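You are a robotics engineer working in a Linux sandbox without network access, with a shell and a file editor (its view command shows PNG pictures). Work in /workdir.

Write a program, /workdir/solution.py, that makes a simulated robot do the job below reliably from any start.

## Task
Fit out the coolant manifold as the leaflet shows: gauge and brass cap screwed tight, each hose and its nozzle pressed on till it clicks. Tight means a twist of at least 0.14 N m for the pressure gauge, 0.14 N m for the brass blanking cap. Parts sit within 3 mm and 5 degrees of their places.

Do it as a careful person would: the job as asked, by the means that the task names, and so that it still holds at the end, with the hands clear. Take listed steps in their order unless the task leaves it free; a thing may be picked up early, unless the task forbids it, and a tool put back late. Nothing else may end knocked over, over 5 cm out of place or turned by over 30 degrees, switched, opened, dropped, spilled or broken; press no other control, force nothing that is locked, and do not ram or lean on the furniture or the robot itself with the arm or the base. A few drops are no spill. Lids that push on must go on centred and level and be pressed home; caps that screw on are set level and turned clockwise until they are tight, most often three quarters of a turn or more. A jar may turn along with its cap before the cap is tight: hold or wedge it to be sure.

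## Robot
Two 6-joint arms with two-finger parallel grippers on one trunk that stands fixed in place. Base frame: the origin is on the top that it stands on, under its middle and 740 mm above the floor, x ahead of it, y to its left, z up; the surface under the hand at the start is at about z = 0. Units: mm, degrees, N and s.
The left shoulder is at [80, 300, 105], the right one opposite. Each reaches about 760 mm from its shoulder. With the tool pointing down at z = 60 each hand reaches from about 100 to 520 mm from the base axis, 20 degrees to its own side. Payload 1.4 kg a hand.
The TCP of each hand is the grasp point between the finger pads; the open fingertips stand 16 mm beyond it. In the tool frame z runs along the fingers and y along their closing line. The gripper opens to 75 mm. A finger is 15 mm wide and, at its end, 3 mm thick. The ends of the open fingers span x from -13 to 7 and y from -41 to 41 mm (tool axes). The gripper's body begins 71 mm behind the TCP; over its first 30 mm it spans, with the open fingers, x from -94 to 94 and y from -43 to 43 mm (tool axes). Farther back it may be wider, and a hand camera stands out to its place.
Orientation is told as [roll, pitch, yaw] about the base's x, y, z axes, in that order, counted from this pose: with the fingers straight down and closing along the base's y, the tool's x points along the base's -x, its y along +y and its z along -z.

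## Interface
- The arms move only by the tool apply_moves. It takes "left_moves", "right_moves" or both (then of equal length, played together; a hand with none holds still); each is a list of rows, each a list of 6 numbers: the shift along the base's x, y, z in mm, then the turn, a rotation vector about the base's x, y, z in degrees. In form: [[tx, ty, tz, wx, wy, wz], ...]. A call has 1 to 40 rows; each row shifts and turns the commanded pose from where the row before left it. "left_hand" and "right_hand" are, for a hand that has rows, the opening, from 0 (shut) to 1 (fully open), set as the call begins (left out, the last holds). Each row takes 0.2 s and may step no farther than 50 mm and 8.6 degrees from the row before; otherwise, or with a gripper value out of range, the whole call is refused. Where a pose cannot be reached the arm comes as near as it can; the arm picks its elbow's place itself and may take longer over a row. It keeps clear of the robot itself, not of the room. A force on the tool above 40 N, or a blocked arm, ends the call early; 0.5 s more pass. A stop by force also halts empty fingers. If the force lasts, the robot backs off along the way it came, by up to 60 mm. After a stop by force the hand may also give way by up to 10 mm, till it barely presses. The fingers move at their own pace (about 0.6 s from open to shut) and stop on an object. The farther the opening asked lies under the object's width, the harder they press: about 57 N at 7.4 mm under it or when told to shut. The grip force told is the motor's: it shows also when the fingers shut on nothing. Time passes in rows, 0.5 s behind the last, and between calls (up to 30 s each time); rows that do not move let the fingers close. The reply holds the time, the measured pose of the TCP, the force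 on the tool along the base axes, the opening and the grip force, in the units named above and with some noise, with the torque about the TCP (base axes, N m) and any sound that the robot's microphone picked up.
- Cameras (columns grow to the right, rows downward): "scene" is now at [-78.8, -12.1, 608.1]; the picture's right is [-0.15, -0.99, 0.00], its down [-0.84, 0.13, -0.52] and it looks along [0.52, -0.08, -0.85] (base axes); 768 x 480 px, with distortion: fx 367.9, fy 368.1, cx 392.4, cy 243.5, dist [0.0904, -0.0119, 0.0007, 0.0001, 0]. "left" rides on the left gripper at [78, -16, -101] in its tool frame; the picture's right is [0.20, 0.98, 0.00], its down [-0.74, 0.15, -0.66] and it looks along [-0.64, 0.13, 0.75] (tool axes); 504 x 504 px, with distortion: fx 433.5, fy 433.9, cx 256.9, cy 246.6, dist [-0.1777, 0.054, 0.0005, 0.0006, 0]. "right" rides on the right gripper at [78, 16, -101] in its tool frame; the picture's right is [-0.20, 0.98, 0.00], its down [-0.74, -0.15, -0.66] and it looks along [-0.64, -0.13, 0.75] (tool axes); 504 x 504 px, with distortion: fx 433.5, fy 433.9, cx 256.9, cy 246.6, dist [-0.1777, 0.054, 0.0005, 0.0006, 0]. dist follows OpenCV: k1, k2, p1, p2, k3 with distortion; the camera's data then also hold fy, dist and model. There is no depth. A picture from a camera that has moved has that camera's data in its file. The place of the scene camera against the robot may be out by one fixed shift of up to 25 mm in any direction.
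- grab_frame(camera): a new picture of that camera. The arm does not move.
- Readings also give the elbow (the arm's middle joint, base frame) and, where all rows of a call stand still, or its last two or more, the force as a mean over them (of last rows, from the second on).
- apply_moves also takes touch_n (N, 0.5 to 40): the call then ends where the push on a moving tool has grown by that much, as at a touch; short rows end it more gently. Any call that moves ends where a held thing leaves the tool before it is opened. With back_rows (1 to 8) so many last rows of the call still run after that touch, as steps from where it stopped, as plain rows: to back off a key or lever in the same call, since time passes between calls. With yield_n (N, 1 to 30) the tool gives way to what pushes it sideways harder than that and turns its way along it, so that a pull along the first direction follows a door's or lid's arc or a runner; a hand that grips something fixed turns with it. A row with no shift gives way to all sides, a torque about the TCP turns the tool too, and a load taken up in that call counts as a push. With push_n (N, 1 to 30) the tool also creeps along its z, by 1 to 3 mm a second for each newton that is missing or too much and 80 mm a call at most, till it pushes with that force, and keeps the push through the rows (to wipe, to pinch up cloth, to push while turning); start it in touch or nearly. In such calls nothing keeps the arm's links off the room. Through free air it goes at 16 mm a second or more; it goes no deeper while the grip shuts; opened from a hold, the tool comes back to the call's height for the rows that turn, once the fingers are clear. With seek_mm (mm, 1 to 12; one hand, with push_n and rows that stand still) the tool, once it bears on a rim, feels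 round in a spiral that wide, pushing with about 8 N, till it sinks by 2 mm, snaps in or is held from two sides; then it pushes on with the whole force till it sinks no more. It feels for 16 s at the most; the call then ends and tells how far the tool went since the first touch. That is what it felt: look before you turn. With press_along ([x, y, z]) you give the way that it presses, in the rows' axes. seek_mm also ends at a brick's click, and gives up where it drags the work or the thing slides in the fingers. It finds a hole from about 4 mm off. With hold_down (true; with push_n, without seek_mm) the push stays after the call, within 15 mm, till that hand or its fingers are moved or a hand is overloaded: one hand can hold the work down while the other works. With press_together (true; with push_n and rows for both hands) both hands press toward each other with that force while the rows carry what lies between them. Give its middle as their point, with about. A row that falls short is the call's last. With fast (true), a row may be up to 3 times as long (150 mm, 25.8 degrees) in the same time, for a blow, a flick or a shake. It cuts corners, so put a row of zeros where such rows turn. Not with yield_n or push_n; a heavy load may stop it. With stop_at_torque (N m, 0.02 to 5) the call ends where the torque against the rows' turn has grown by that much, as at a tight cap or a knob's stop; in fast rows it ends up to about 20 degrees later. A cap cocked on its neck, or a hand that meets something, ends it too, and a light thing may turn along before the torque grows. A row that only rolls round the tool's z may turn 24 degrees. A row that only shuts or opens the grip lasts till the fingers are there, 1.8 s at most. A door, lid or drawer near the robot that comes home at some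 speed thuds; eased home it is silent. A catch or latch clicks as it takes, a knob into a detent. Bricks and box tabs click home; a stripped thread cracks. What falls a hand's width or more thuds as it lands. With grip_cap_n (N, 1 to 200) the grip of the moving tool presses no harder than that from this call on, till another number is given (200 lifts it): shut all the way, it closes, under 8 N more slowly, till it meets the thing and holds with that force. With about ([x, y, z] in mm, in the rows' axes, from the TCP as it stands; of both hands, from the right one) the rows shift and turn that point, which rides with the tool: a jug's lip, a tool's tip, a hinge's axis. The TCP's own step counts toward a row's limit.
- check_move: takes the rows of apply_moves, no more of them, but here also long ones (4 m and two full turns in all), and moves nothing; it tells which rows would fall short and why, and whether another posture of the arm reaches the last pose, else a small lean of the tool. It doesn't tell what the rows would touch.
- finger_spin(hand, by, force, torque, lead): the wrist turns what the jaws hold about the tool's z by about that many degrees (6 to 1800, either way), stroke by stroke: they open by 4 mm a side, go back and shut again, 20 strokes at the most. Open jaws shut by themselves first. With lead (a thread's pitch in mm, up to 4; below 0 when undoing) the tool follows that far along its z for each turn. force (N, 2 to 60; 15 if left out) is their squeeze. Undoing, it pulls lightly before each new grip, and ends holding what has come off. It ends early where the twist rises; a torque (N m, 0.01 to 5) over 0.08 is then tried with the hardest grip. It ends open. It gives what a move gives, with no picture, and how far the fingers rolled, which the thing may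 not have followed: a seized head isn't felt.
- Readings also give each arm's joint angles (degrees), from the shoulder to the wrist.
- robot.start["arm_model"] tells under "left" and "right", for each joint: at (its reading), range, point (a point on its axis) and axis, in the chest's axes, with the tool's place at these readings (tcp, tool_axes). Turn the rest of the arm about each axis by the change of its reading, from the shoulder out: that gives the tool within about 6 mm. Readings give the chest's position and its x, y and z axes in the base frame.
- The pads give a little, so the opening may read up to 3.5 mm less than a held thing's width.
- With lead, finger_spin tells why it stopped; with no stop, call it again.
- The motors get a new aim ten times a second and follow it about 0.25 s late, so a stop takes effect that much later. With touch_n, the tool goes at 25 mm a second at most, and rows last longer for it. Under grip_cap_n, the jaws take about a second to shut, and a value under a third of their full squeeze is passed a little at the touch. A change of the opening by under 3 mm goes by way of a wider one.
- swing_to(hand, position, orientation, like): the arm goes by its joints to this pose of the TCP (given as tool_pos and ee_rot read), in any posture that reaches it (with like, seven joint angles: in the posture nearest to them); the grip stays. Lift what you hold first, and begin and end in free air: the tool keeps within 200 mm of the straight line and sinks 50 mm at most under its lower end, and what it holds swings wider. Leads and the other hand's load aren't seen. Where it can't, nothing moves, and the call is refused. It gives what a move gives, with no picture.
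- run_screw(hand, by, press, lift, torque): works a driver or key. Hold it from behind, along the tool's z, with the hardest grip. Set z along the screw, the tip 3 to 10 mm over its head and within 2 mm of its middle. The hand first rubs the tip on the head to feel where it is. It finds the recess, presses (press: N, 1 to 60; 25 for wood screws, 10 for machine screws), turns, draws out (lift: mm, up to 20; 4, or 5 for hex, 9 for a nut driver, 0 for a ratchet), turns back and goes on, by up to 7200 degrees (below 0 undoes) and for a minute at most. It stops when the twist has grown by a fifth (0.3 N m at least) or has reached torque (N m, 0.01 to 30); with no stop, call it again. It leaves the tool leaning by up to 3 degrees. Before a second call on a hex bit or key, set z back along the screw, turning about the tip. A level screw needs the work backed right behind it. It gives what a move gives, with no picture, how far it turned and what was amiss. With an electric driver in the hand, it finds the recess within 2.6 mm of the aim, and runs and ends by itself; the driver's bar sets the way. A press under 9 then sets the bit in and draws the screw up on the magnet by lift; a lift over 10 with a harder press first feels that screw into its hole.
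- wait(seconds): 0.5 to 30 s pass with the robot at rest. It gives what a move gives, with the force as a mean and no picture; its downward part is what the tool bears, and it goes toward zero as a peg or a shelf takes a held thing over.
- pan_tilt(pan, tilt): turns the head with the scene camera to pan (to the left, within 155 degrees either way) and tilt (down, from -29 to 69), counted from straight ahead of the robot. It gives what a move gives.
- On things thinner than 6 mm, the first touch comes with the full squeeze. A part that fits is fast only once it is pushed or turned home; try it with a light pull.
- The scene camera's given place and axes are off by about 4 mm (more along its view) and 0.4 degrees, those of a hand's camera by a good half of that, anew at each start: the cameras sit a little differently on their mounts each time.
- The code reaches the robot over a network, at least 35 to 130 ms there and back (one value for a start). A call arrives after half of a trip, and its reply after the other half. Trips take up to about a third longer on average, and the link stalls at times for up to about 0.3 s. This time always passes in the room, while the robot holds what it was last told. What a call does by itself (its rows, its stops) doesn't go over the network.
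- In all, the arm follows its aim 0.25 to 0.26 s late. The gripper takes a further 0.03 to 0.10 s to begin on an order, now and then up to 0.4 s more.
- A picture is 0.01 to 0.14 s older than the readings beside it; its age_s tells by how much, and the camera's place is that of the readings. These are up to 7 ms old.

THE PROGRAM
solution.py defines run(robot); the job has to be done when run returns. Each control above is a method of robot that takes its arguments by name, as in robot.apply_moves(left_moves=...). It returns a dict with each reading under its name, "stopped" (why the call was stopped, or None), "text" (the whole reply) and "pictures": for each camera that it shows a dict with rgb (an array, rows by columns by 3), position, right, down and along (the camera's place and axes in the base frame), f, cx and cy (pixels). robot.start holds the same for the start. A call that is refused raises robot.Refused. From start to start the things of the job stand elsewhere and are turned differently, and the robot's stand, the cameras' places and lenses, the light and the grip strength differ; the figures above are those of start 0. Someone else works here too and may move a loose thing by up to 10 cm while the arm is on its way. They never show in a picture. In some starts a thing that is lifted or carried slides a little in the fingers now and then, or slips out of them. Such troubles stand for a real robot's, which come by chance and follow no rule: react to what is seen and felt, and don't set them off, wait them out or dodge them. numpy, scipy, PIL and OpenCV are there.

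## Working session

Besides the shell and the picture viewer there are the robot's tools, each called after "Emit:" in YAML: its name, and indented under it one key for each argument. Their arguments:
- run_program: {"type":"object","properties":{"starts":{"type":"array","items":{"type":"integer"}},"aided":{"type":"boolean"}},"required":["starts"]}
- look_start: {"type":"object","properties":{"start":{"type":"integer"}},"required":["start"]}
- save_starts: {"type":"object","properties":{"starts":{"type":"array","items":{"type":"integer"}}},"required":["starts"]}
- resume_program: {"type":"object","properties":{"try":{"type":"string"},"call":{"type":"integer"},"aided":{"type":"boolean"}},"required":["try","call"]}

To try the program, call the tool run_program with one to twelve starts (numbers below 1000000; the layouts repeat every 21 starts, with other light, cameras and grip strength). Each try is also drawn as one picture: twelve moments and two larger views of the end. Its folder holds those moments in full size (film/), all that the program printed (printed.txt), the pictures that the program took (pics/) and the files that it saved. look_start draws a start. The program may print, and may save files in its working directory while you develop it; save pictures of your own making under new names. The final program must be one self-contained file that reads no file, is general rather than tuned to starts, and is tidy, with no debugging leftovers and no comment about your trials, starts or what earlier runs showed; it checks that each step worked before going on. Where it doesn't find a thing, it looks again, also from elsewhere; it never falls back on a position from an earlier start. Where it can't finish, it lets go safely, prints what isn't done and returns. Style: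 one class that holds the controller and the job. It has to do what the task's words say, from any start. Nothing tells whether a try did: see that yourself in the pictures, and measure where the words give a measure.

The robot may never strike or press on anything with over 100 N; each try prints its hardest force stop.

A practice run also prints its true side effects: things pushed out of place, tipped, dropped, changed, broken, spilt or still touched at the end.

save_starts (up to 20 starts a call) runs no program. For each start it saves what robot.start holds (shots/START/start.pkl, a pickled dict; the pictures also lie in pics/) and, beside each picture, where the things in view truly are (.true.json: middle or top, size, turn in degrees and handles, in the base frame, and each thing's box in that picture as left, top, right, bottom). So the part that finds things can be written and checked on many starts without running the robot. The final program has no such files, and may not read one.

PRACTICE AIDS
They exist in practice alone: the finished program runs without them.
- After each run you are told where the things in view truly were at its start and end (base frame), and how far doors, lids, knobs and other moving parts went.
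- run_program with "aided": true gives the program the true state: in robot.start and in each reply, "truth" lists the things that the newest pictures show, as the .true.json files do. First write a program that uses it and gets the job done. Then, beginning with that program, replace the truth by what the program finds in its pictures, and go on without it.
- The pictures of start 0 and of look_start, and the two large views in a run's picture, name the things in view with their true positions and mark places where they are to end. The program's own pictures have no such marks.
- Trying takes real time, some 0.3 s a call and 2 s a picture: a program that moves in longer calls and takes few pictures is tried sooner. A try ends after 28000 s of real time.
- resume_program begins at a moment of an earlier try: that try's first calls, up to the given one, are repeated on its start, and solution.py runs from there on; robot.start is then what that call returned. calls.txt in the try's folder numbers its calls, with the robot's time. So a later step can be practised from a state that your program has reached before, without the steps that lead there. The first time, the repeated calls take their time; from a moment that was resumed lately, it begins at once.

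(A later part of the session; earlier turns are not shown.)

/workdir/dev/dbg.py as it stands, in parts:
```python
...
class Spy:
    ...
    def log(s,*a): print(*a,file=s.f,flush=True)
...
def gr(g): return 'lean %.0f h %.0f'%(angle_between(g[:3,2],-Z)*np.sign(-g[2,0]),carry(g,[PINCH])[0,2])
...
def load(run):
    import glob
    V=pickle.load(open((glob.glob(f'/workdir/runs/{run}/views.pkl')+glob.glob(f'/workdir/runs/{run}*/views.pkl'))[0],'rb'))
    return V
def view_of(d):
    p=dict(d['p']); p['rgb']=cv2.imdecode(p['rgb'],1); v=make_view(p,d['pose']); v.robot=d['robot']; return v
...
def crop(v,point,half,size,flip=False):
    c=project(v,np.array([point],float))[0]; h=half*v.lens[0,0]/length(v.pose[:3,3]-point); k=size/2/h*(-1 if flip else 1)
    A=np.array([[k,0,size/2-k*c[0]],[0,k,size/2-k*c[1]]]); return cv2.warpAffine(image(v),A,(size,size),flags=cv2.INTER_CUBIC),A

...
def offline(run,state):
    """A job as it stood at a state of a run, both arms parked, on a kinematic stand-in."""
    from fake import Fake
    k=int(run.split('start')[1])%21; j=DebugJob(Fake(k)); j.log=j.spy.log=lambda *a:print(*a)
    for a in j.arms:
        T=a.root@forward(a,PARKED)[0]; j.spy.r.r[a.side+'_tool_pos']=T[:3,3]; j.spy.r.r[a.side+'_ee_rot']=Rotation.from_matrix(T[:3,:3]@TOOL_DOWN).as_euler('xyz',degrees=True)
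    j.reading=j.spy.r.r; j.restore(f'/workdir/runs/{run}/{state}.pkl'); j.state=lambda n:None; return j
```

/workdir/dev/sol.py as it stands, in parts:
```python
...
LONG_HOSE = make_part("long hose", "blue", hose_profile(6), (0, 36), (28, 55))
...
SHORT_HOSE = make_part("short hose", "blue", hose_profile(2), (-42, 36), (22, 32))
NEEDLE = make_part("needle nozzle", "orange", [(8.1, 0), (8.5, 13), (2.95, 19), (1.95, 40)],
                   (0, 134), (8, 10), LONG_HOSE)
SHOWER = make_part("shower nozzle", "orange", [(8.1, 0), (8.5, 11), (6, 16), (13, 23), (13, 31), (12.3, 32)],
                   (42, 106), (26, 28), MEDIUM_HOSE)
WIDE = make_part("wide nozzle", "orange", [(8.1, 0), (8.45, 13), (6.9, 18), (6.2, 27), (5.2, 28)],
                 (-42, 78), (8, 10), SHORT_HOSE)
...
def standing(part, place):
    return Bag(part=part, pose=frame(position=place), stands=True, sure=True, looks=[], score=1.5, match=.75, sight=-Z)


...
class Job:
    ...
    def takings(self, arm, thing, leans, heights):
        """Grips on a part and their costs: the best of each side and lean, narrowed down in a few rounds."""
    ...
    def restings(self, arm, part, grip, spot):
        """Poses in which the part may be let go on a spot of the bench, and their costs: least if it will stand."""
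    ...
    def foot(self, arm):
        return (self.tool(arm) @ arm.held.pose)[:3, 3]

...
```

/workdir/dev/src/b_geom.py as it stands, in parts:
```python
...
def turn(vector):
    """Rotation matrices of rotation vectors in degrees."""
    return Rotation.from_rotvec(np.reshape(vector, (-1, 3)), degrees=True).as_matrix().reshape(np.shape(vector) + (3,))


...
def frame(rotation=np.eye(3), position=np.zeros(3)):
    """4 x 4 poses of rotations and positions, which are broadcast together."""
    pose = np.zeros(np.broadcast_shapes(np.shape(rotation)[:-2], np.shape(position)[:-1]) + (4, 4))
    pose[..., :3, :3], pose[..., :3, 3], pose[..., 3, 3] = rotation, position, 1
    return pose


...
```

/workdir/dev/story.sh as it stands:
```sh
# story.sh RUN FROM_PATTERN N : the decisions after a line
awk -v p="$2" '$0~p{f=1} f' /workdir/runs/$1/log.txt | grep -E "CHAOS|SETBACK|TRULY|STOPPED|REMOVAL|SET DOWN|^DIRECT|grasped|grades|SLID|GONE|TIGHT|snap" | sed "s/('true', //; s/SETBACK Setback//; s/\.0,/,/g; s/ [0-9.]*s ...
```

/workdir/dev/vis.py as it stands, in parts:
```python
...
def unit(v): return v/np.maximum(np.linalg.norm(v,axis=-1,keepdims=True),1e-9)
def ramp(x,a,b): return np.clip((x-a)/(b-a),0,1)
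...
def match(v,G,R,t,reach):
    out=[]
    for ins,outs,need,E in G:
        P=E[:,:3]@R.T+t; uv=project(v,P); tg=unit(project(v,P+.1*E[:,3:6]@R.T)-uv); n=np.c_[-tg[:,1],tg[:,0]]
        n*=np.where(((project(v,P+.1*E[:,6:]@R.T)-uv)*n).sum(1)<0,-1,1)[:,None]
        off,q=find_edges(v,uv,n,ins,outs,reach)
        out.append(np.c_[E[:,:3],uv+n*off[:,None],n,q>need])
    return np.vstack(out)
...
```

```bash
cd /workdir/dev; cat mont.py; cat > t43.py <<'EOF'
from det import *
rows=[]
for r,ks,c in (('036_start3',range(16,21),(-156,-335,17)),('036_start4',range(19,24),(-250,-303,20)),('036_start5',range(14,19),(-179,-292,17))):
    V=load(r); a=[];b=[]
    for k in ks:
        v=view_of(V[k]); im,A=crop(v,np.array(c,float),42,300,True); a.append(im)
        b.append(cv2.cvtColor((cv2.warpAffine(v.maps['case'],A,(300,300))*255).astype(np.uint8),cv2.COLOR_GRAY2BGR))
    rows+= [np.hstack(a),np.hstack(b)[::2]]
cv2.imwrite('/workdir/tmp/m.png',np.vstack(rows))
EOF
python3 t43.py
```

```text
import cv2, numpy as np, sys
def mont(files, cols, out, scale=1.0, labels=None):
    ims=[cv2.imread(f) if isinstance(f,str) else f for f in files]
    ims=[cv2.resize(i,None,fx=scale,fy=scale,interpolation=cv2.INTER_CUBIC if scale>1 else cv2.INTER_AREA) for i in ims]
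    h=max(i.shape[0] for i in ims); w=max(i.shape[1] for i in ims)
    rows=(len(ims)+cols-1)//cols
    M=np.zeros((rows*h,cols*w,3),np.uint8)
    for k,i in enumerate(ims):
        if labels: 
            i=i.copy(); cv2.putText(i,str(labels[k]),(4,16),cv2.FONT_HERSHEY_SIMPLEX,0.5,(0,255,255),1,cv2.LINE_AA)
        M[k//cols*h:k//cols*h+i.shape[0],k%cols*w:k%cols*w+i.shape[1]]=i
    cv2.imwrite(out,M)
```

View /workdir/tmp/m.png

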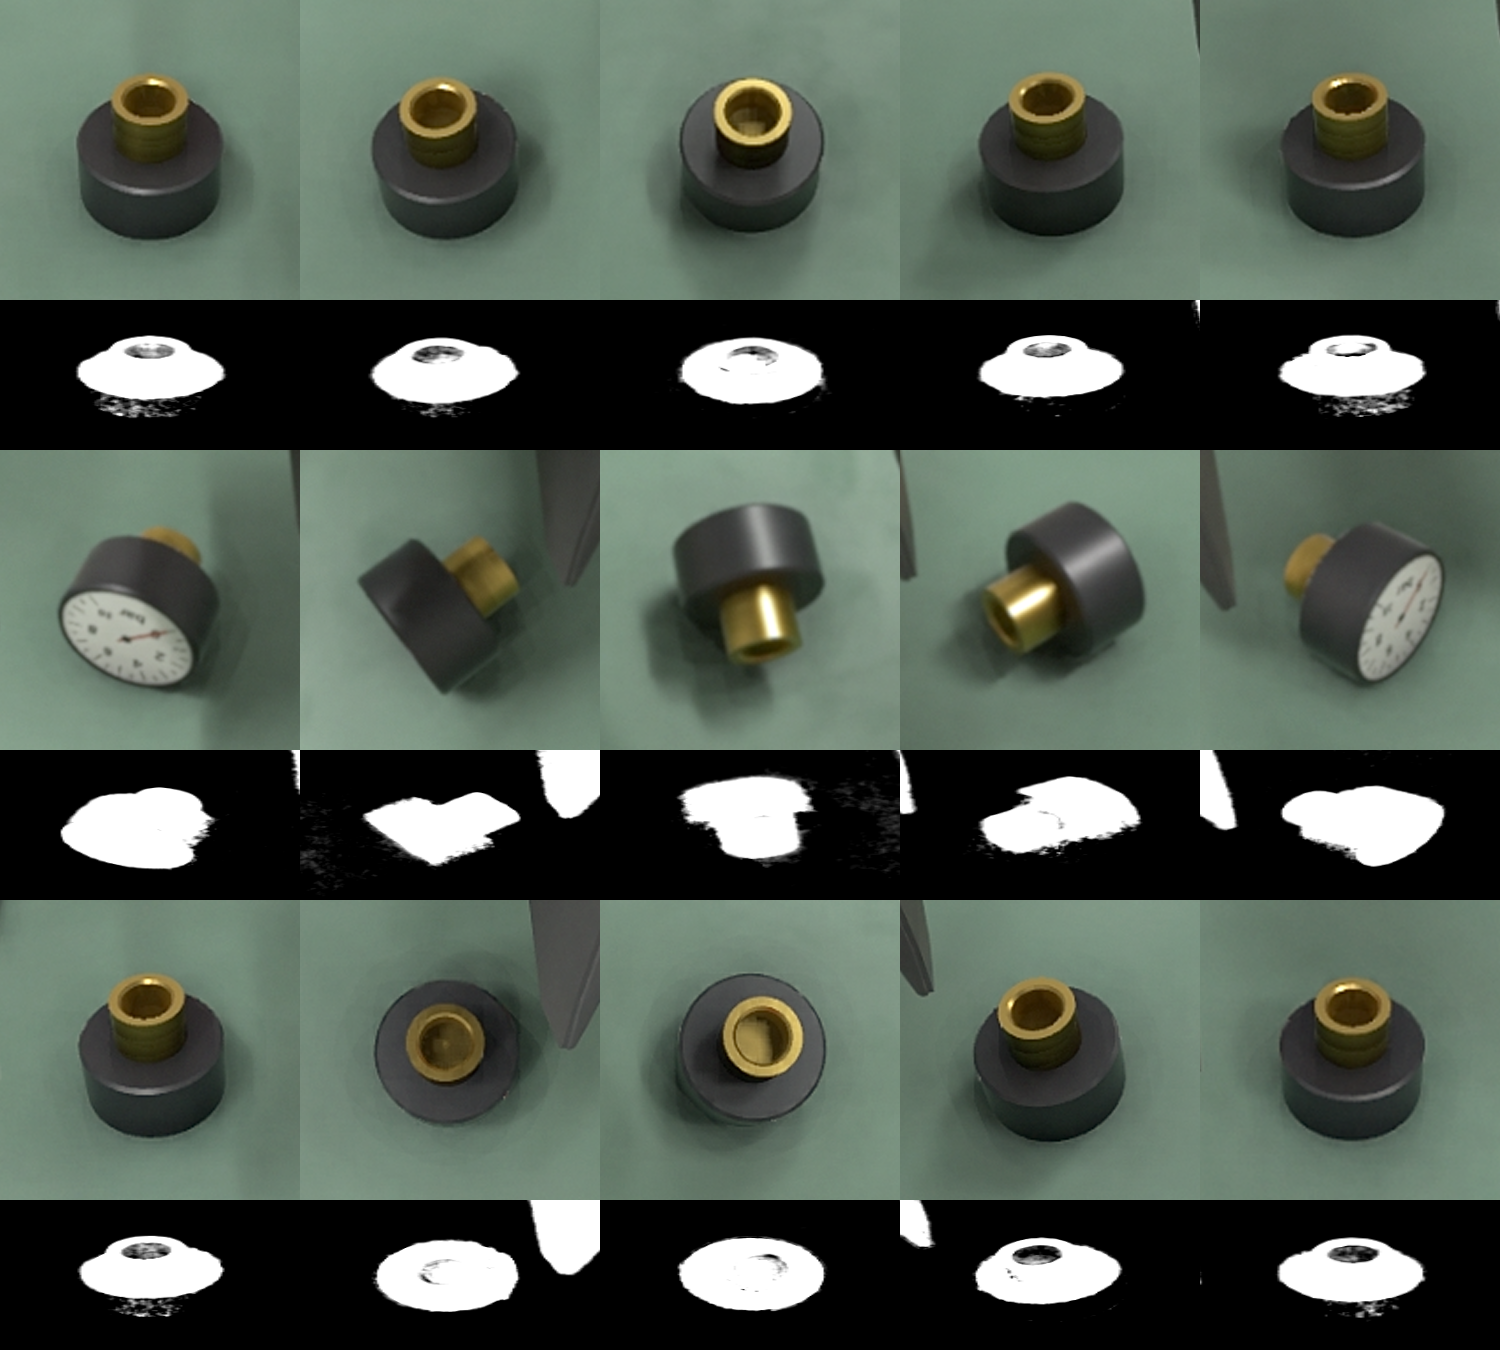

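```bash
cd /workdir/dev; cat > t44.py <<'EOF'
from det import *
rows=[]
for r,ks,c in (('036_start3',range(16,21),(-156,-335,17)),('036_start4',range(19,24),(-250,-303,20)),('036_start5',range(14,19),(-179,-292,17))):
    V=load(r); a=[];b=[]
    for k in ks:
        v=view_of(V[k]); im,A=crop(v,np.array(c,float),42,300,True)
        soft=cv2.GaussianBlur(v.rgb,(0,0),.6)+5; red=np.log(soft[...,0]/soft[...,1]); light=np.log(soft.mean(2))
        W=lambda m: cv2.warpAffine(m.astype(np.float32),A,(300,300))
        if k==ks[0] or k==ks[2]:
            print(r,k,'light',np.round(W(light)[180:270:6,150]*100).astype(int),'red',np.round(W(red)[180:270:6,150]*100).astype(int))
        new=np.maximum(v.maps['warm'],ramp(red+.3*ramp(light,4.3,3.8)*.5,-.17,-.09))
        new=np.maximum(new,ramp(light,4.05,3.85))
        b.append(cv2.cvtColor((W(new)*255).astype(np.uint8),cv2.COLOR_GRAY2BGR))
    rows+= [np.hstack(b)]
cv2.imwrite('/workdir/tmp/m.png',cv2.resize(np.vstack(rows),None,fx=.7,fy=.7))
EOF
python3 t44.py
```

```text
036_start3 16 light [362 366 444 338 338 336 331 323 315 307 388 430 440 443 446] red [  3   2  -1 -13 -17 -14 -15 -16 -15 -16 -22 -22 -22 -24 -23]
036_start3 18 light [349 361 363 367 345 307 296 282 261 371 389 401 408 416 420] red [  1  -2  -2  -1  -4 -23 -26 -25 -33 -19 -19 -21 -20 -20 -22]
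036_start4 19 light [484 462 495 493 493 491 487 482 474 415 413 438 449 453 459] red [  1  12  -2  -3  -3  -3  -3  -2  -2  -6 -20 -22 -21 -21 -23]
036_start4 21 light [422 427 410 317 318 376 334 328 348 368 392 404 413 428 440] red [ 19  17  11   3  12   7 -11 -22 -19 -20 -19 -20 -21 -21 -21]
036_start5 14 light [359 368 459 335 340 337 332 320 315 302 427 437 444 450 455] red [  3   1   0 -17 -15 -14 -14 -21 -16 -22 -20 -22 -22 -23 -22]
036_start5 16 light [239 341 362 375 391 393 392 365 382 386 398 417 427 428 433] red [ -5  -1  -1   0  -4  -4  -5 -18 -20 -21 -21 -19 -20 -20 -21]
```

View /workdir/tmp/m.png

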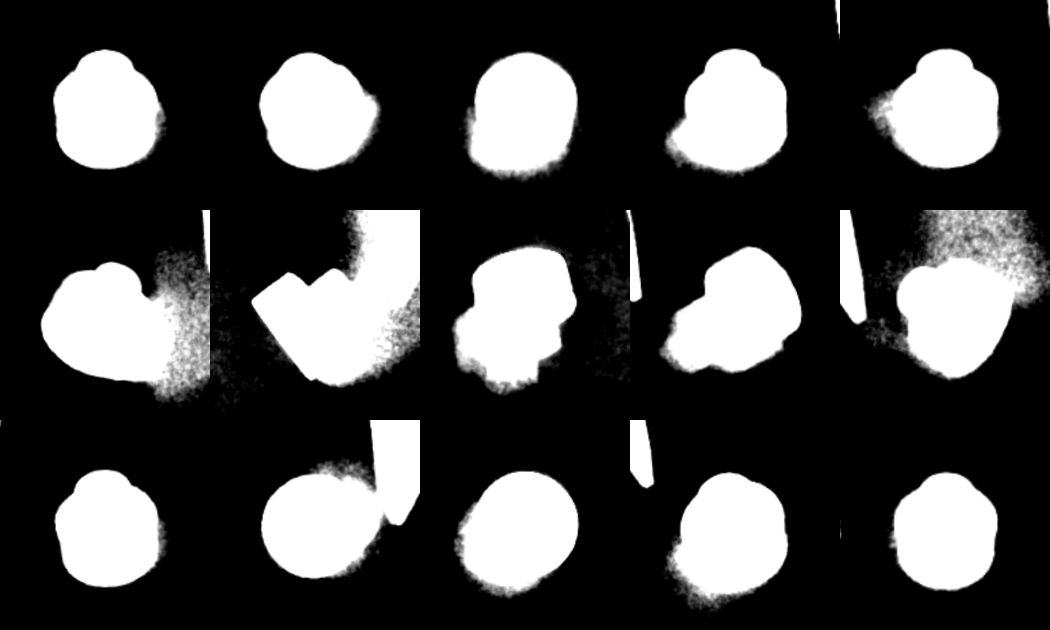

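```bash
cd /workdir; sh dev/story.sh 035_start51 "CHAOS" 75
```

```text
CHAOS long hose row 6 of 18 foot [ 73.8 116.4  77.8] tilt 12
TRULY long hose [411, 4, 12.0], 86, -165.0)
DIRECT LONG~85(73,174|1.7) 0 cost 100.0 
REMOVAL LONG~85(73,174|1.7) right 9 lean 114 h 50 to [-133.2   55.9    0. ]
   grades share 0.89 match 0.90 shown 1.00 fill 0.92 |
   grades share 0.84 match 0.81 shown 1.00 fill 0.89 |
   grasped lean 114 h 50
SET DOWN LONG~96(-133,56|1.5)
TRULY long hose [200, -109, 8.0], 90, 146.0)
DIRECT LONG~90(-140,60|1.9) 4 cost 6.0 lean 66 h 32
   grades share 0.90 match 0.90 shown 1.00 fill 0.91 |
   grades share 0.74 match 0.87 shown 1.00 fill 0.82 |
   grasped lean 66 h 32
  317 r 15 {'push_n': 15, 'press_along': [0, 0, -1]} t 563.3 15.1 54.4 ['heard: snap']
TRULY medium hose [440, 70, 49.0], 0, -105.0)
DIRECT MEDI^(102,243|1.8) 25 cost 2.7 lean 54 h 46
   grades share 0.95 match 0.87 shown 1.00 fill 0.75 |
   grades share 0.74 match 0.84 shown 1.00 fill 0.68 |
   grasped lean 54 h 46
  357 r 15 {'push_n': 15, 'press_along': [0, 0, -1]} t 618.6 15.4 54.9 ['heard: snap']
TRULY short hose [106, -85, 25.0], 0, -33.0)
DIRECT SHOR(-233,89|1.8) 40 cost 1.4 lean 30 h 32
   grades share 1.00 match 0.91 shown 1.00 fill 0.84 |
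   grades share 0.79 match 0.84 shown 1.00 fill 0.69 |
   grasped lean 30 h 32
CHAOS short hose row 18 of 20 foot [ -2.5 -41.8  72.5] tilt 0
TRULY short hose [283, -326, 9.0], 90, -106.0)
DIRECT SHOR~91(-59,-156|1.8) 1 cost 24.1 lean 63 h 24
REMOVAL SHOR~91(-59,-156|1.8) none
   grades share 0.94 match 0.82 shown 1.00 fill 0.90 |
   grades share 0.93 match 0.83 shown 1.00 fill 0.83 |
   grasped lean 63 h 24
   SLID 2 0.03 27 [ 2.2 -9.  21.5] [ 2.2 -9.  21.5] foot [ -5.9 -42.6  46.4] [343, -213, 71.0], 27, -11.0)
('the hand does not get to its place')
   SLID 16 0.23 43 [ 0.3 -3.8  5.1] [ 0.3 -3.8  5.1] foot [-152.3   -8.9   49.9] [205, -161, 44.0], 100, -74.0)
SET DOWN SHOR~96(-137,9|1.5)
TRULY short hose [204, -161, 9.0], 90, -44.0)
DIRECT SHOR~91(-135,9|1.8) 1 cost 11.3 lean 66 h 25
   grades share 0.90 match 0.88 shown 1.00 fill 0.94 |
   grades share 0.93 match 0.86 shown 1.00 fill 0.88 |
   grasped lean 66 h 25
('no free way')
SET DOWN SHOR~90(-141,12|1.5)
TRULY short hose [203, -160, 9.0], 90, 147.0)
DIRECT SHOR~91(-137,10|1.8) 1 cost 8.2 lean 63 h 23
   grades share 0.92 match 0.89 shown 1.00 fill 0.94 |
   grades share 0.89 match 0.86 shown 1.00 fill 0.87 |
   grasped lean 63 h 23
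STOPPED  12 (right hand): the force on the tool passed its limit at 42 N (the readings are from after the stop)
  495 r 15 {'push_n': 15, 'press_along': [0, 0, -1]} t 829.1 far: 1, the hardest at 42 N', ' 12 (right hand): the force on the too
GONE short hose 1 0.00 [0. 0.] [134, 71, 9.0], 90, 121.0)
('it did not stay on')
TRULY short hose [127, 82, 9.0], 90, -56.0)
DIRECT SHOR~91(-213,256|1.9) 0 cost 100.0 
REMOVAL SHOR~91(-213,256|1.9) right 16 lean -93 h 27 to [-130.4   94.7    0. ]
   grades share 0.96 match 0.90 shown 1.00 fill 0.91 |
   grades share 0.84 match 0.88 shown 1.00 fill 0.86 |
   grasped lean -93 h 27
SET DOWN SHOR~84(-130,95|1.5)
TRULY short hose [211, -75, 9.0], 90, -29.0)
DIRECT SHOR~90(-129,97|1.9) 4 cost 12.5 lean -61 h 33
   grades share 0.91 match 0.90 shown 1.00 fill 0.82 |
   grades share 0.66 match 0.72 shown 1.00 fill 0.47 |
   grasped lean -61 h 33
   SLID 19 0.42 33 [0.8 6.8 5.6] [0.8 6.8 5.6] foot [  7.2 -42.5  45.4] [339, -213, 78.0], 1, -11.0)
  570 r 15 {'push_n': 15, 'press_along': [0, 0, -1]} t 943.8 far: 1, the hardest at 42 N']
TRULY needle [253, -307, 20.0], 0, 127.0)
('no free way')
TRULY needle [253, -307, 20.0], 0, 127.0)
DIRECT NEED(-86,-138|1.8) 26 cost 3.6 lean 18 h 13
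   grades share 0.96 match 0.91 shown 0.87 fill 0.93 |
   grades share 0.96 match 0.90 shown 0.83 fill 0.85 |
   grasped lean 18 h 13
  606 r 15 {'push_n': 15, 'press_along': [0, 0, -1]} t 999.6 far: 1, the hardest at 42 N']
TRULY shower [433, -176, 16.0], 0, 88.0)
```

```bash
cd /workdir; for s in 42 44 45 48 50 51 53 57; do echo "## $s $(tail -1 runs/035_start$s/printed.txt)"; grep -E "CHAOS|SETBACK" runs/035_start$s/log.txt | grep -v "stopped: chaos" | sed "s/SETBACK Setback//; s/row.*foot//" | cut -c1-70 | uniq -c | sed 's/^ *1 //; s/^ *//' | xargs -d'\n' echo | cut -c1-900; done
```

```text
## 42 Not done: pressure gauge not fitted, medium hose not fitted, shower nozzle not fitted
CHAOS pressure gauge  [-7.3 97.5 75.2] tilt 1 3 ('it is not to be found') CHAOS long hose  [35.7 41.7 95.2] tilt 4 ('it is not to be found') 2 ('it is not where it was') CHAOS medium hose  [ 10.3 171.5  68.4] tilt 2 CHAOS short hose  [-54.  212.8  74.7] tilt 9 ('it is not where it was') 7 ('no hand can get at it')
## 44 The manifold is fitted out.
CHAOS pressure gauge  [ 66.4 132.4  76.8] tilt 6 CHAOS brass blanking cap  [ 33.  -48.5  86.2] tilt 5 ('it lies otherwise than it seemed') CHAOS long hose  [-18.1   9.6  76.8] tilt 4 CHAOS medium hose  [-36.9  67.8  95.4] tilt 2 ('the hand does not get to its place')
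## 45 Not done: pressure gauge not fitted
CHAOS pressure gauge  [ 19.2  63.3 109.4] tilt 10 3 ('it is not to be found') CHAOS wide nozzle  [   6.5 -157.    89.9] tilt 1 CHAOS medium hose  [  4.1 161.1  60.7] tilt 3 CHAOS needle nozzle  [-79.2 -47.9  59.4] tilt 4
## 48 The manifold is fitted out.
CHAOS pressure gauge  [103.8 150.   36.9] tilt 1 CHAOS brass blanking cap  [ -44.  -187.2   67.8] tilt 9 CHAOS medium hose  [-76.7 101.1  76.6] tilt 2 CHAOS needle nozzle  [-68.  -77.3  80. ] tilt 12
## 50 The manifold is fitted out.
CHAOS pressure gauge  [-110.5  110.3   66.2] tilt 5 CHAOS long hose  [167.4 256.7  70.7] tilt 3 CHAOS medium hose  [ 31.4  84.8 108.6] tilt 5 CHAOS short hose  [-38.2 -48.8 127. ] tilt 6
## 51 Not done: wide nozzle not fitted
CHAOS long hose  [ 73.8 116.4  77.8] tilt 12 CHAOS short hose  [ -2.5 -41.8  72.5] tilt 0 ('the hand does not get to its place') ('no free way') ('it did not stay on') ('no free way') 2 ('it does not click') CHAOS wide nozzle  [  7.9 -42.2 109.5] tilt 1 8 ('no hand can get at it')
## 53 Not done: pressure gauge not fitted
CHAOS pressure gauge  [-170.9   52.7   40.6] tilt 1 3 ('it is not to be found') CHAOS brass blanking cap  [-116.1  -65.2   52.9] tilt 12 CHAOS long hose  [ 81.  146.8  71.4] tilt 1 CHAOS short hose  [-58.1 179.8  70.1] tilt 97 4 ('no hand can get at it') ('it is not where it was')
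## 57 Not done: pressure gauge not fitted
CHAOS pressure gauge  [-124.   108.9   46.4] tilt 1 ('it is not to be found') ('it is not where it was') 2 ('it is not to be found') CHAOS brass blanking cap  [-85.9 -12.9  39.1] tilt 1 CHAOS long hose  [134.6 191.2 145.3] tilt 12 CHAOS needle nozzle  [-72.8  46.3 176.6] tilt 6 ('the hand does not get to its place')
```

```bash
cd /workdir; awk '/CHAOS short/{f=1} f' runs/035_start51/log.txt | grep -n "" | sed -n '14,50p' | cut -c1-200; echo ......; grep -B22 -A6 "STOPPED  12\|STOPPED.*42 N" runs/035_start51/log.txt | cut -c1-220 | head -40
```

```text
14:  391 r 17  t 670.5 p [ -76.1 -219.1   99.2] F [-0.4  0.1  0.1] M [-0.03, 0.05, -0.02] o 35.0 0.0 
15:392 view 68 right - 
16:   found NEED(-88,-136|1.5) WIDE~96(-90,-87|1.7) SHOW(92,-6|1.8) SHOR~91(-59,-156|1.8)
17:   loose SHOW(92,-6|1.8) SHOR~91(-59,-156|1.8) WIDE~96(-90,-87|1.7) NEED(-88,-136|1.5)
18:TRULY short hose ('true', [283.0, -326.0, 9.0], 90, -106.0)
19:DIRECT SHOR~91(-59,-156|1.8) 1 cost 24.1 lean 63 h 24 1.1s
20:   spot SHOR(-49,-298|1.5) 40 cost 1.3 lean 33 h 32 2.0s
21:   spot SHOR(-114,-294|1.5) 40 cost 1.4 lean 31 h 32 3.3s
22:   spot SHOR(-131,4|1.5) 40 cost 1.3 lean 33 h 32 4.9s
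23:   spot SHOR(17,-314|1.5) 39 cost 1.3 lean 30 h 32 2.3s
24:REMOVAL SHOR~91(-59,-156|1.8) none 17.7s
25:  393 r 1 {'right_hand': 0.47} t 683.6 p [ -76.5 -219.1   99.1] F [ 1.6 -0.3 -0.1] M [0.0, 0.0, -0.03] o 35.0 0.1 
26:  395 r 16  t 687.7 p [ -41.5 -170.8   54.2] F [-1.5 -0.6  0.5] M [0.01, 0.0, -0.04] o 35.0 0.0 
27:396 view 69 right - 
28:   grades share 0.94 match 0.82 shown 1.00 fill 0.90 |
29:   again [-0.1  0.  -0.6 -0.5 -2.1 -0.7] [ -83.2 -149.7    9.2]
30:  397 r 3 {'touch_n': 9} t 689.6 p [ -52.3 -164.6   37.1] F [ 2.  -0.9 -0.3] M [-0.03, 0.03, 0.06] o 35.0 0.1 
31:  398 r 1  t 690.6 p [ -52.5 -163.5   35.7] F [ 1.6 -1.   0.1] M [0.03, 0.01, 0.0] o 35.0 0.1 
32:399 view 70 right - 
33:   grades share 0.93 match 0.83 shown 1.00 fill 0.83 |
34:   again [ 0.2  0.   0.8  0.3  1.  -0.1] [ -82.9 -149.7   10. ]
35:  400 r 2 {'touch_n': 9} t 692.1 p [ -59.  -158.1   26.7] F [ 1.2 -0.5  1. ] M [-0.01, -0.01, 0.04] o 35.0 0.2 
36:  401 r 1  t 692.9 p [ -58.9 -158.1   26.1] F [ 1.1 -1.1  5.6] M [-0.14, -0.03, 0.04] o 35.1 0.1 
37:  402 r 1  t 693.8 p [ -58.8 -158.4   25.8] F [1.3 0.2 7.5] M [-0.19, -0.05, 0.0] o 35.1 0.0 
38:  403 r 1  t 694.6 p [ -58.8 -159.1   25.4] F [ 0.4 -1.   8.8] M [-0.24, -0.03, 0.05] o 35.0 0.0 
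39:  404 r 1  t 695.5 p [ -58.3 -158.    25.1] F [ 2.2 -1.9 10.2] M [-0.24, -0.05, 0.05] o 34.7 0.2 
40:  405 r 1 {'right_hand': 0.0} t 696.5 p [ -57.3 -157.7   20.6] F [-0.3 -0.5  6.5] M [-0.05, 0.01, 0.02] o 15.0 54.6 
41:   grasped lean 63 h 24
42:  406 r 2  t 697.5 p [ -56.9 -157.6   22. ] up [ 55.4 -14.8] F [-0.6 -0.2  0.2] M [-0.01, -0.01, -0.02] o 15.0 54.9 
43:  407 r 7  t 699.6 p [ -45.  -164.    56.3] up [ 55.4 -14.8] F [-1.   0.8 -1. ] M [-0.01, -0.03, 0.02] o 15.0 55.2 
44:408 view 71 right - 
45:   hold 60 0.75 63 [ 0.1 -0.2  2. ] [-0.   0.4  0.1] foot [ -70.  -154.5   44.3] ('true', [296.0, -330.0, 43.0], 91, -109.0)
46:  410 r 30  t 707.6 p [-10.9 -46.2  98.9] up [0.  0.3] F [ 0.9 -0.   0.3] M [-0.02, 0.01, -0.03] o 15.0 54.6 
47:411 view 72 right - 
48:   hold 46 0.60 48 [-0.3  0.4 -0.8] [-0. -0.  0.] foot [  1.7 -44.3  71.8] ('true', [341.0, -215.0, 97.0], 1, -14.0)
49:  412 r 4  t 709.5 p [-13.3 -43.7  75.3] up [-0.3  0.1] F [1.  0.1 1. ] M [-0.03, 0.05, 0.01] o 15.0 54.8 
50:  413 r 1  t 710.4 p [-12.4 -44.3  73.5] up [-0.2  0. ] F [1.8 0.5 1.2] M [0.03, 0.0, -0.03] o 15.0 55.1 
......
  478 r 4 {'touch_n': 9} t 807.1 p [-133.5   17.5   34.6] F [ 0.6  0.5 -1.1] M [-0.02, 0.03, 0.0] o 35.4 0.2 
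  479 r 1  t 808.0 p [-134.6   15.6   35. ] F [ 1.4  1.3 -0.1] M [0.01, -0.01, 0.02] o 35.4 0.1 
480 view 85 right - 
   grades share 0.89 match 0.86 shown 1.00 fill 0.87 |
   again [ 0.2 -0.6  0.9 -0.2  0.1 -0.4] [-152.3  -11.5   10.8]
  481 r 2 {'touch_n': 9} t 809.5 p [-138.9    9.8   21.4] F [ 0.   0.5 -0.5] M [0.0, -0.02, -0.01] o 35.4 0.1 
  482 r 1 {'right_hand': 0.0} t 810.5 p [-139.     9.7   21.3] F [ 0.2 -0.5  0.3] M [0.03, -0.01, 0.0] o 15.2 55.1 
   grasped lean 63 h 23
  483 r 2  t 811.5 p [-138.1    9.1   34.1] up [32.9 46.9] F [-0.2 -0.1  0.3] M [0.0, 0.0, 0.03] o 15.2 54.8 
  484 r 6  t 813.4 p [-131.8   17.8   59.1] up [32.7 47. ] F [ 0.7  0.5 -0.8] M [-0.02, 0.03, 0.0] o 15.2 54.6 
485 view 86 right - 
   hold 49 0.67 52 [-0.2  0.   0.7] [-0.  -0.2  0.5] foot [-146.    -2.8   48.1] ('true', [209.0, -152.0, 47.0], 91, 146.0)
  487 r 27  t 820.7 p [-10.4 -42.9 101.1] up [-0.5  0. ] F [-0.1  0.9  0.1] M [-0.04, -0.02, 0.01] o 15.2 55.5 
488 view 87 right - 
   hold 42 0.58 44 [-2.2  3.8  4.1] [0. 0. 0.] foot [  0.4 -40.6  75.5] ('true', [339.0, -210.0, 101.0], 1, 32.0)
  489 r 4  t 822.6 p [-11.3 -44.1  72. ] up [0.  0.2] F [-1.   0.6  1.2] M [-0.02, 0.05, 0.01] o 15.2 54.4 
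  490 r 1  t 823.4 p [-11.  -44.1  70.9] up [0.2 0.3] F [0.6 0.6 0.3] M [0.01, 0.03, -0.01] o 15.2 54.9 
  491 r 1  t 824.3 p [ -9.5 -44.7  72.7] up [0.2 0.2] F [-0.1 -0.1 -1. ] M [0.02, -0.01, 0.01] o 15.2 54.8 
  492 r 1  t 825.1 p [ -9.7 -44.   76.5] up [-0.4 -0.5] F [0.2 1.3 0.4] M [0.01, -0.01, 0.01] o 15.2 55.0 
  493 r 1  t 825.9 p [-10.7 -44.7  73.9] up [-0.  -0.2] F [0.1 0.5 0.4] M [0.03, 0.02, -0.06] o 15.2 55.2 
494 view 88 right - 
   hold 35 0.49 44 [-1.7  2.2  6.4] [0. 0. 0.] foot [ -0.1 -41.7  48.2] ('true', [339.0, -212.0, 73.0], 1, 32.0)
STOPPED stopped in row 12 (right hand): the force on the tool passed its limit at 42 N (the readings are from after the stop); the commanded pose is now the measured on
  495 r 15 {'push_n': 15, 'press_along': [0, 0, -1]} t 829.1 p [ -9.6 -44.6  61.3] up [-2.3 -0.4] F [-1.8 -0.5  0.3] M [0.06, -0.42, 0.02] o 15.2 55.1 ['heard: snap', 'stops so far: 1, the hardest at 42 N', 'stopped in r
  496 r 4  t 830.6 p [ -9.  -44.4  61.2] up [-0.6  0. ] F [-13.1  -3.7   5.7] M [0.22, -0.4, 0.09] o 15.2 54.9 ['stops so far: 1, the hardest at 42 N']
  497 r 4  t 832.0 p [-14.9 -45.4  70.2] up [-0.8 -0.9] F [0.7 0.3 1. ] M [-0.04, -0.04, -0.01] o 15.2 54.8 ['heard: pop', 'stops so far: 1, the hardest at 42 N']
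  498 r 3  t 833.3 p [-14.6 -44.8  70.1] up [ 0.2 -0.2] F [-0.1 -1.6  0.1] M [0.04, -0.06, 0.0] o 15.2 55.1 ['stops so far: 1, the hardest at 42 N']
  499 r 1 {'right_hand': 0.47} t 834.3 p [-16.4 -46.1  66.1] up [1.2 0.3] F [-0.6  0.5 -0.6] M [0.01, -0.05, -0.02] o 35.6 0.0 ['stops so far: 1, the hardest at 42 N']
  500 r 8  t 836.6 p [-57.1 -54.9  80.8] F [0.6 0.5 0.2] M [-0.01, -0.04, 0.0] o 35.6 0.2 ['stops so far: 1, the hardest at 42 N']
```

```bash
cd /workdir; cat > dev/leans.py <<'EOF'
import glob,re,sys,collections
R=[]
for f in sorted(glob.glob('/workdir/runs/*/log.txt')):
    run=f.split('/')[-2]
    if int(run[:3])<int(sys.argv[1]): continue
    cur=None; last=None
    for l in open(f):
        m=re.match(r'(DIRECT|REMOVAL) (\w+)(~\d+)?',l)
        if m and 'none' not in l: last=(m.group(1),m.group(2),m.group(3) or '')
        m=re.match(r'   grasped lean (-?\d+) h (\d+)',l)
        if m and last: cur=dict(run=run,kind=last[0],part=last[1],lying=last[2],lean=int(m.group(1)),h=int(m.group(2)),ev=[]); R.append(cur)
        if not cur: continue
        if l.startswith('==== LOCATE') : cur=None; continue
        if 'CHAOS' in l: cur['ev'].append('chaos')
        elif l.startswith('SETBACK') and 'chaos' not in l: cur['ev'].append(l[16:45].strip())
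        elif 'SLID' in l: cur['ev'].append('slid')
        elif "'push_n': 1" in l or "'push_n': 2" in l: cur['ev'].append('snap' if 'snap' in l else 'miss'); cur['ev']+=['STOP']*('passed its limit' in l or 'stopped in r' in l)
        elif 'pop' in l: cur['ev'].append('POP')
D=[r for r in R if r['kind']=='DIRECT' and r['part'] not in('PRES','BRAS') and 'chaos' not in r['ev']]
for lo,hi in((-90,-1),(0,20),(21,35),(36,45),(46,55),(56,62),(63,90)):
    S=[r for r in D if lo<=r['lean']<=hi]; print(lo,hi,len(S),'clean',sum(r['ev']==['snap'] for r in S))
for r in D:
    if r['ev']!=['snap'] and (r['lying'] or abs(r['lean'])>50): print(r['run'],r['part'],r['lying'],r['lean'],r['h'],r['ev'])
print('clean lying',' '.join(f"{r['part']}{r['lean']}/{r['h']}" for r in D if r['ev']==['snap'] and r['lying']))
EOF
python3 dev/leans.py 28
```

```text
-90 -1 22 clean 12
0 20 51 clean 42
21 35 102 clean 95
36 45 67 clean 50
46 55 41 clean 32
56 62 3 clean 3
63 90 12 clean 2
029_start10 MEDI  54 43 ['slid', 'snap']
029_start20 MEDI  55 37 ['slid', 'snap']
029_start8 LONG  52 55 ['slid', 'slid', 'snap']
031_start13 NEED ~103 84 8 ['miss', "'it slipped out of the finger"]
031_start13 NEED ~0 27 10 ['POP', 'slid', 'snap']
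034_start21 SHOW  52 26 ['slid', 'snap']
034_start22 SHOW ~79 -44 28 ['slid', 'miss', 'miss', 'snap', 'STOP']
034_start31 MEDI  55 33 ['slid', 'snap']
035_start44 MEDI ~91 74 45 ['slid', 'snap']
035_start45 WIDE ~96 76 10 ['miss', 'miss', 'miss', 'STOP', 'snap', 'STOP']
035_start48 WIDE  52 26 ['miss']
035_start51 SHOR ~91 63 24 ['miss', 'slid', "'the hand does not get to its", 'slid']
035_start51 SHOR ~91 66 25 ["'no free way')"]
035_start51 SHOR ~91 63 23 ['snap', 'STOP', 'POP', "'it did not stay on')"]
035_start51 SHOR ~90 -61 33 ['slid', 'snap']
035_start51 WIDE ~102 76 10 ['miss', 'slid', 'slid', 'miss', 'slid', 'miss', 'miss', "'it does not click')"]
035_start51 WIDE ~99 20 27 ['miss']
035_start53 LONG ~89 -54 39 ['slid', 'miss', 'slid', 'slid', 'miss', 'snap', 'STOP']
035_start53 SHOR ~90 64 23 ['snap', 'POP']
035_start57 LONG ~89 -69 51 ['slid', 'snap']
035_start57 NEED ~103 85 8 ['slid', 'miss', "'the hand does not get to its", 'POP', 'slid']
035_start57 NEED ~103 85 8 ['miss', 'POP', 'snap']
clean lying SHOR-60/25 SHOR-64/26 LONG-50/52 NEED-85/8 MEDI56/49 SHOR66/25 LONG66/32
```

```bash
cd /workdir; cat > dev/remov.py <<'EOF'
import glob,re,sys
for f in sorted(glob.glob('/workdir/runs/*/log.txt')):
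    run=f.split('/')[-2]
    if int(run[:3])<int(sys.argv[1]): continue
    L=open(f).read().split('\n')
    for i,l in enumerate(L):
        m=re.match(r'REMOVAL (\w+)(~\d+)\((-?\d+),(-?\d+)\|...\) (.*)',l)
        if not m: continue
        out=[]; done=False
        for k in L[i+1:i+400]:
            if 'none' in l: break
            if k.startswith('   grasped') and not done: out.append(k[11:])
            if k.startswith('SETBACK'): out.append(k[16:40]); break
            if k.startswith('CHAOS'): out.append('chaos'); break
            if k.startswith('SET DOWN'): out.append('-> '+k[9:-5]); done=True
            if done and re.match(r'DIRECT '+m.group(1),k): out.append('then '+k[7:].split('|')[0]); break
        print(run[1:3]+'/'+run[9:],m.group(1)+m.group(2),m.group(3),m.group(4),m.group(5)[:4],*out)
EOF
python3 dev/remov.py 30 | uniq
```

```text
31/1 BRAS~179 68 33 righ lean -151 h 6 -> BRAS~174(-133,28 then BRAS~179(-135,29
31/1 BRAS~179 -135 29 righ lean -180 h 5 -> BRAS~180(-211,91 then BRAS~179(-209,91
31/1 BRAS~179 -209 91 righ lean -180 h 5 -> BRAS~180(-135,28 then BRAS~179(-135,29
31/1 BRAS~179 -135 29 righ lean 180 h 5 -> BRAS~180(-157,121 then BRAS~179(-159,124
31/1 BRAS~179 -159 124 righ lean 30 h 13 -> NEED(-44,-316 'no hand can get at it')
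31/1 BRAS~179 -159 124 righ lean 177 h 5 -> BRAS~174(-250,93 then BRAS~179(-252,91
31/1 BRAS~179 -252 91 righ lean 177 h 5 -> BRAS~174(-158,124 then BRAS~179(-156,125
31/1 BRAS~179 -156 125 righ lean 180 h 5 -> BRAS~174(-250,105 then BRAS~179(-250,105
31/1 BRAS~179 -250 105 righ lean -180 h 5 'it slipped out of the f
31/1 BRAS~179 -247 101 righ lean -180 h 5 -> BRAS~180(-163,56 then BRAS~179(-163,58
31/1 BRAS~179 -163 58 righ lean 178 h 5 'it slipped out of the f
31/12 BRAS~24 14 -136 righ lean 41 h 14 -> BRAS(13,-305 then BRAS(12,-307
31/13 NEED~103 45 -112 none
31/13 NEED~103 45 -113 none
31/19 SHOR~91 -56 -73 none
34/22 SHOW~179 108 -333 righ lean -133 h 20 'the move was stopped: s
34/28 BRAS~33 -85 -216 righ lean 2 h 10 -> BRAS(-147,-288 then BRAS(-148,-291
35/42 MEDI~91 36 123 none
35/42 MEDI~91 35 122 none
35/42 MEDI~90 35 121 none
35/42 PRES~179 -72 103 righ 'it is not where it was'
35/42 MEDI~91 35 124 none
35/42 PRES~179 -72 103 righ lean 152 h 21 -> PRES~102(-159,223 'no hand can get at it')
35/42 MEDI~91 36 123 none
35/42 MEDI~91 35 123 none
35/42 MEDI~91 36 122 none
35/42 MEDI~91 35 123 none
35/42 MEDI~90 35 122 none
35/42 MEDI~91 35 122 none
35/42 MEDI~90 35 122 none
35/44 PRES~179 136 161 righ lean 148 h 21 -> PRES~102(12,-304 then PRES~86(20,-310
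35/44 PRES~86 20 -310 righ lean 84 h 24 -> PRES~59(-69,-341 then PRES~54(-71,-346
35/44 PRES~54 -71 -346 righ lean 46 h 26 -> PRES(-165,-351 then PRES(-163,-352
35/44 BRAS~179 146 -41 righ lean 146 h 6 -> BRAS~102(0,-308 then BRAS(6,-319
35/44 BRAS~87 1 -316 righ lean 83 h 9 -> BRAS(-102,-315 then BRAS(-106,-316
35/44 LONG~90 -80 4 righ lean -77 h 29 -> LONG~84(-177,-272 then LONG~91(-169,-270
35/44 LONG~91 -169 -270 righ lean -88 h 51 -> LONG~84(-237,-339 then LONG~88(-238,-340
35/44 LONG~88 -238 -340 righ lean -66 h 55 -> LONG~78(-169,-262 then LONG~90(-169,-264
35/44 LONG~90 -169 -264 righ lean -76 h 42 -> LONG~84(-80,-308 then LONG~91(-81,-311
35/44 MEDI~90 -79 75 righ lean 106 h 27 -> MEDI~95(-168,-260 then MEDI~91(-168,-260
35/45 WIDE~98 -35 -154 righ lean 112 h 9 -> WIDE~102(-65,-325 then WIDE~95(-66,-327
35/45 NEED~101 -120 -66 righ lean -101 h 9 -> NEED~96(-131,58 then NEED~102(-129,58
35/45 NEED~102 -129 58 none
35/45 WIDE~96 -66 -327 righ lean 97 h 8 -> WIDE~108(-155,-291 then WIDE~96(-160,-296
35/48 BRAS~179 -53 -269 righ lean 147 h 6 -> BRAS~101(-144,-304 then BRAS~87(-153,-306
35/48 BRAS~87 -153 -306 righ lean 63 h 10 -> BRAS(-240,-343 then BRAS(-243,-351
35/50 PRES~90 -138 106 righ lean 56 h 26 -> PRES(-110,-304 then PRES(-107,-301
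35/50 SHOR~89 -87 18 righ lean 111 h 21 -> SHOR~96(-140,100 then SHOR~89(-140,104
35/50 SHOR~89 -140 104 righ lean 92 h 22 -> SHOR~96(-199,4 then SHOR~89(-199,8
35/51 LONG~85 73 174 righ lean 114 h 50 -> LONG~96(-133,56 then LONG~90(-140,60
35/51 SHOR~91 -59 -156 none
35/51 SHOR~91 -213 256 righ lean -93 h 27 -> SHOR~84(-130,95 then SHOR~90(-129,97
35/51 WIDE~100 163 -132 none
35/51 WIDE~100 162 -130 none
35/51 WIDE~100 163 -131 none
35/51 WIDE~99 164 -132 none
35/51 WIDE~100 162 -132 none
35/51 WIDE~99 162 -132 none
35/51 WIDE~99 163 -133 none
35/51 WIDE~100 162 -132 none
35/53 LONG~91 76 90 left lean -90 h 30 -> LONG~90(-164,211 then LONG~89(-159,209
35/53 SHOR~90 121 75 left lean 125 h 20 chaos
35/53 SHOR~91 -38 193 left lean 92 h 23 -> SHOR~96(-157,213 then SHOR~89(-153,216
35/53 SHOR~89 -153 216 left lean 87 h 27 -> SHOR~96(-235,165 then SHOR~90(-236,169
35/53 SHOR~90 -236 169 left lean 92 h 23 -> SHOR~96(-270,265 then SHOR~90(-272,268
35/53 SHOR~90 -272 268 left lean 91 h 23 -> SHOR~101(-217,190 then SHOR~90(-216,192
35/53 SHOR~90 -216 192 left lean 33 h 28 -> SHOW(-283,124 'no hand can get at it')
35/53 SHOR~90 -216 193 left lean 91 h 26 -> SHOR~96(-290,255 then SHOR~88(-291,257
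35/53 SHOR~88 -291 257 left lean 90 h 32 -> SHOR~96(-199,211 then SHOR~89(-201,213
35/53 SHOR~89 -201 213 left lean 92 h 29 -> SHOR~90(-283,263 then SHOR~88(-283,265
35/53 SHOR~88 -283 265 left lean 91 h 31 -> SHOR~96(-191,239 then SHOR~89(-191,240
35/53 SHOR~90 -192 241 left lean 91 h 26 -> SHOR~96(-287,238 then SHOR~90(-290,240
35/53 SHOR~90 -290 240 left lean 91 h 25 -> SHOR~101(-204,183 then SHOR~90(-203,187
35/53 SHOR~90 -203 187 left lean 90 h 28 -> SHOR~90(-269,266 then SHOR~89(-268,267
35/53 SHOR~89 -268 267 left lean 91 h 23 -> SHOR~96(-180,230 then SHOR~90(-177,234
35/53 SHOR~90 -179 234 left lean 107 h 24 -> SHOR~96(-274,224 then SHOR~90(-275,226
35/53 SHOR~90 -275 226 left lean 90 h 22 -> SHOR~96(-154,215 then SHOR~90(-152,216
35/53 SHOR~90 -152 216 left lean 92 h 27 -> SHOR~96(-229,271 then SHOR~90(-228,274
35/53 SHOR~90 -228 274 left lean 89 h 25 -> SHOR~96(-200,180 then SHOR~90(-198,182
35/53 SHOR~90 -198 182 left lean 17 h 13 -> NEED(-285,223 'no hand can get at it')
35/53 SHOR~90 -198 182 left lean 99 h 23 -> SHOR~96(-169,89 then SHOR~90(-169,90
35/57 PRES~179 -63 148 righ 'it is not where it was'
35/57 NEED~104 -19 145 righ lean 92 h 32 -> NEED~90(-137,83 then NEED~103(-125,72
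35/57 NEED~103 -125 72 righ lean 102 h 8 -> NEED~108(-132,207 then NEED~103(-129,208
35/57 NEED~103 -129 208 none
35/57 NEED~103 -143 86 righ lean 101 h 8 -> NEED~108(-131,211 then NEED~103(-125,211
35/57 NEED~103 -125 211 none
```

```bash
cd /workdir/dev; cat fake.py | head -30; ls ../runs/035_start51/*.pkl | head -30 | xargs -n1 basename | xargs echo; cat > t45.py <<'EOF'
from dbg import *
import glob
j=offline('035_start51',os.path.basename(sorted(glob.glob('/workdir/runs/035_start51/st*.pkl'))[0])[:-4]); j.log=lambda *a:0
j.loose=[]; j.fitted=[]; arm=j.main; print(arm.side,arm.stand[:3,3],np.degrees(np.arctan2(arm.stand[1,0],arm.stand[0,0])),arm.limits)
base=arm.stand[:3,3]*[1,1,0]
def lying(part,place,yaw):
    tilt=[t for t in np.flatnonzero(np.bincount(part.falls_to)>25) if 0<t<180][-1]
    R=turn(yaw*Z)@turn(tilt*Y); t=standing(part,place); t.pose=frame(R,place-R[:,2]*[1,1,0]*part.height/2+part.foot[tilt]*Z); t.stands=False; return t
j.clutter={k:v*0+500 for k,v in j.clutter.items()}
way=turn(-35*Z)@unit(-base); h0=np.degrees(np.arctan2(way[1],way[0]))
for part in (SHORT_HOSE,LONG_HOSE,NEEDLE,WIDE,SHOWER):
  for r in (200,280,360):
    out=[]
    for yaw in (0,45,90,135,180):
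        t=lying(part,base+way*r,h0+yaw); j.loose=[t]; best=(999,'')
        holds = [part.hold] + [(part.height - 9, part.height - 4)] * (part.colour == "orange")
        for H in holds:
            g,c=j.takings(arm,t,(-70,70),H); j.loose=[]
            for gi,ci in zip(g[:10],c):
                for rr in (250,350):
                    P,C=j.restings(arm,part,gi,base+way*rr); up=P[:,2,2]>.8
                    if up.any() and ci+C[up].min()<best[0]: best=(ci+C[up].min(),gr(gi)[5:]+' c%.0f r%d'%(ci,rr))
            j.loose=[t]
        out.append('%3.0f %-20s'%best)
    print(part.name[:6],r,*out,flush=True)
EOF
timeout 550 python3 t45.py
```

```text
from dbg import *
class Fake:
    """Kinematic stand-in: moves exactly, shows a stored scene picture."""
    class Refused(Exception): pass
    def __init__(s,k,scene=None):
        s.start=pickle.load(open(f'/workdir/shots/{k}/start.pkl','rb')); s.r=dict(s.start); s.r['stopped']=None; s.r['text']=''; s.scene=scene
        s.mount={a:inverse(read_pose(s.r,a))@read_camera(s.start['pictures'][a]) for a in('left','right')}
    def apply_moves(s,**k):
        s.r=dict(s.r)
        for a in('left','right'):
            T=read_pose(s.r,a)
            for row in k.get(a+'_moves',[]):
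                row=np.array(row); assert length(row[:3])<=50 and (length(row[3:])<=8.6 or 0),row; T=nudged(T,row)
            s.r[a+'_tool_pos']=T[:3,3]; s.r[a+'_ee_rot']=Rotation.from_matrix(T[:3,:3]@TOOL_DOWN).as_euler('xyz',degrees=True)
            if a+'_hand' in k: s.r[a+'_opening']=k[a+'_hand']*75
        return s.r
    def check_move(s,**k): return dict(text='every row is in reach')
    def grab_frame(s,camera):
        p=dict(s.scene or s.start['pictures'][camera]) if camera=='scene' else dict(s.start['pictures'][camera])
        if camera!='scene':
            C=read_pose(s.r,camera)@s.mount[camera]; p.update(position=C[:3,3],right=C[:3,0],down=C[:3,1],along=C[:3,2])
        return dict(pictures={camera:p})
st101.pkl st197.pkl st206.pkl st21.pkl st212.pkl st218.pkl st224.pkl st230.pkl st255.pkl st257.pkl st289.pkl st327.pkl st362.pkl st384.pkl st386.pkl st428.pkl st438.pkl st457.pkl st467.pkl st501.pkl st503.pkl st538.pkl st579.pkl st581.pkl st612.pkl st650.pkl st739.pkl st751.pkl st816.pkl st822.pkl
right [-291.4 -143.7   64.1] -0.2919189919690183 [[-148.  -88.  -88.  -88.  -88. -118.]
 [ 173.  118.   85.   88.   88.  118.]]
short  200   8 59 h 25 c5 r250      151 70 h 27 c12 r250       6 57 h 28 c4 r250        6 56 h 27 c5 r250      999                     
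short  280  13 65 h 25 c7 r250       16 66 h 29 c11 r250     155 70 h 27 c16 r250      11 -46 h 28 c10 r250     13 -51 h 27 c10 r250   
short  360 999                       14 65 h 24 c7 r250        6 58 h 34 c4 r250      153 -63 h 27 c9 r250      10 -43 h 31 c10 r250   
long h 200  12 61 h 51 c5 r250      150 66 h 33 c8 r350        4 56 h 36 c4 r350        7 57 h 35 c5 r350      999                     
long h 280 137 65 h 33 c6 r350      147 64 h 31 c14 r350      15 -66 h 57 c9 r250      12 -54 h 53 c12 r250     15 -66 h 57 c9 r250    
long h 360 999                      149 65 h 30 c7 r350        4 56 h 53 c4 r350       19 -65 h 52 c11 r350     12 -52 h 55 c12 r250   
needle 200  17 70 h 9 c7 r250       999                       15 69 h 9 c6 r250        16 68 h 9 c6 r250       999                     
needle 280 999                      999                      185 -70 h 11 c16 r350    139 -63 h 9 c9 r250      133 -64 h 12 c9 r250    
needle 360 999                       20 70 h 10 c11 r250      15 70 h 9 c6 r250       198 -70 h 9 c22 r350     141 -64 h 10 c9 r250    
wide n 200  11 66 h 10 c6 r250      999                        9 65 h 25 c7 r250       11 65 h 10 c6 r250      999                     
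wide n 280  18 70 h 8 c8 r250        21 70 h 25 c17 r250     134 -70 h 25 c18 r250     14 -53 h 10 c10 r250     15 -53 h 10 c10 r250   
wide n 360 999                       17 70 h 9 c9 r250        11 67 h 23 c6 r250      134 -68 h 20 c13 r250     14 -52 h 11 c10 r250   
shower 200   3 49 h 24 c3 r250        7 64 h 26 c4 r250        2 46 h 25 c2 r250        2 43 h 28 c2 r250      999                     
shower 280   4 53 h 28 c4 r250        9 66 h 28 c5 r250        9 65 h 28 c5 r250        7 -41 h 28 c7 r250       7 -41 h 27 c7 r250    
shower 360   9 64 h 24 c5 r250        5 59 h 26 c4 r250        2 44 h 26 c2 r250        9 -50 h 28 c7 r250       7 -41 h 27 c7 r250    
```

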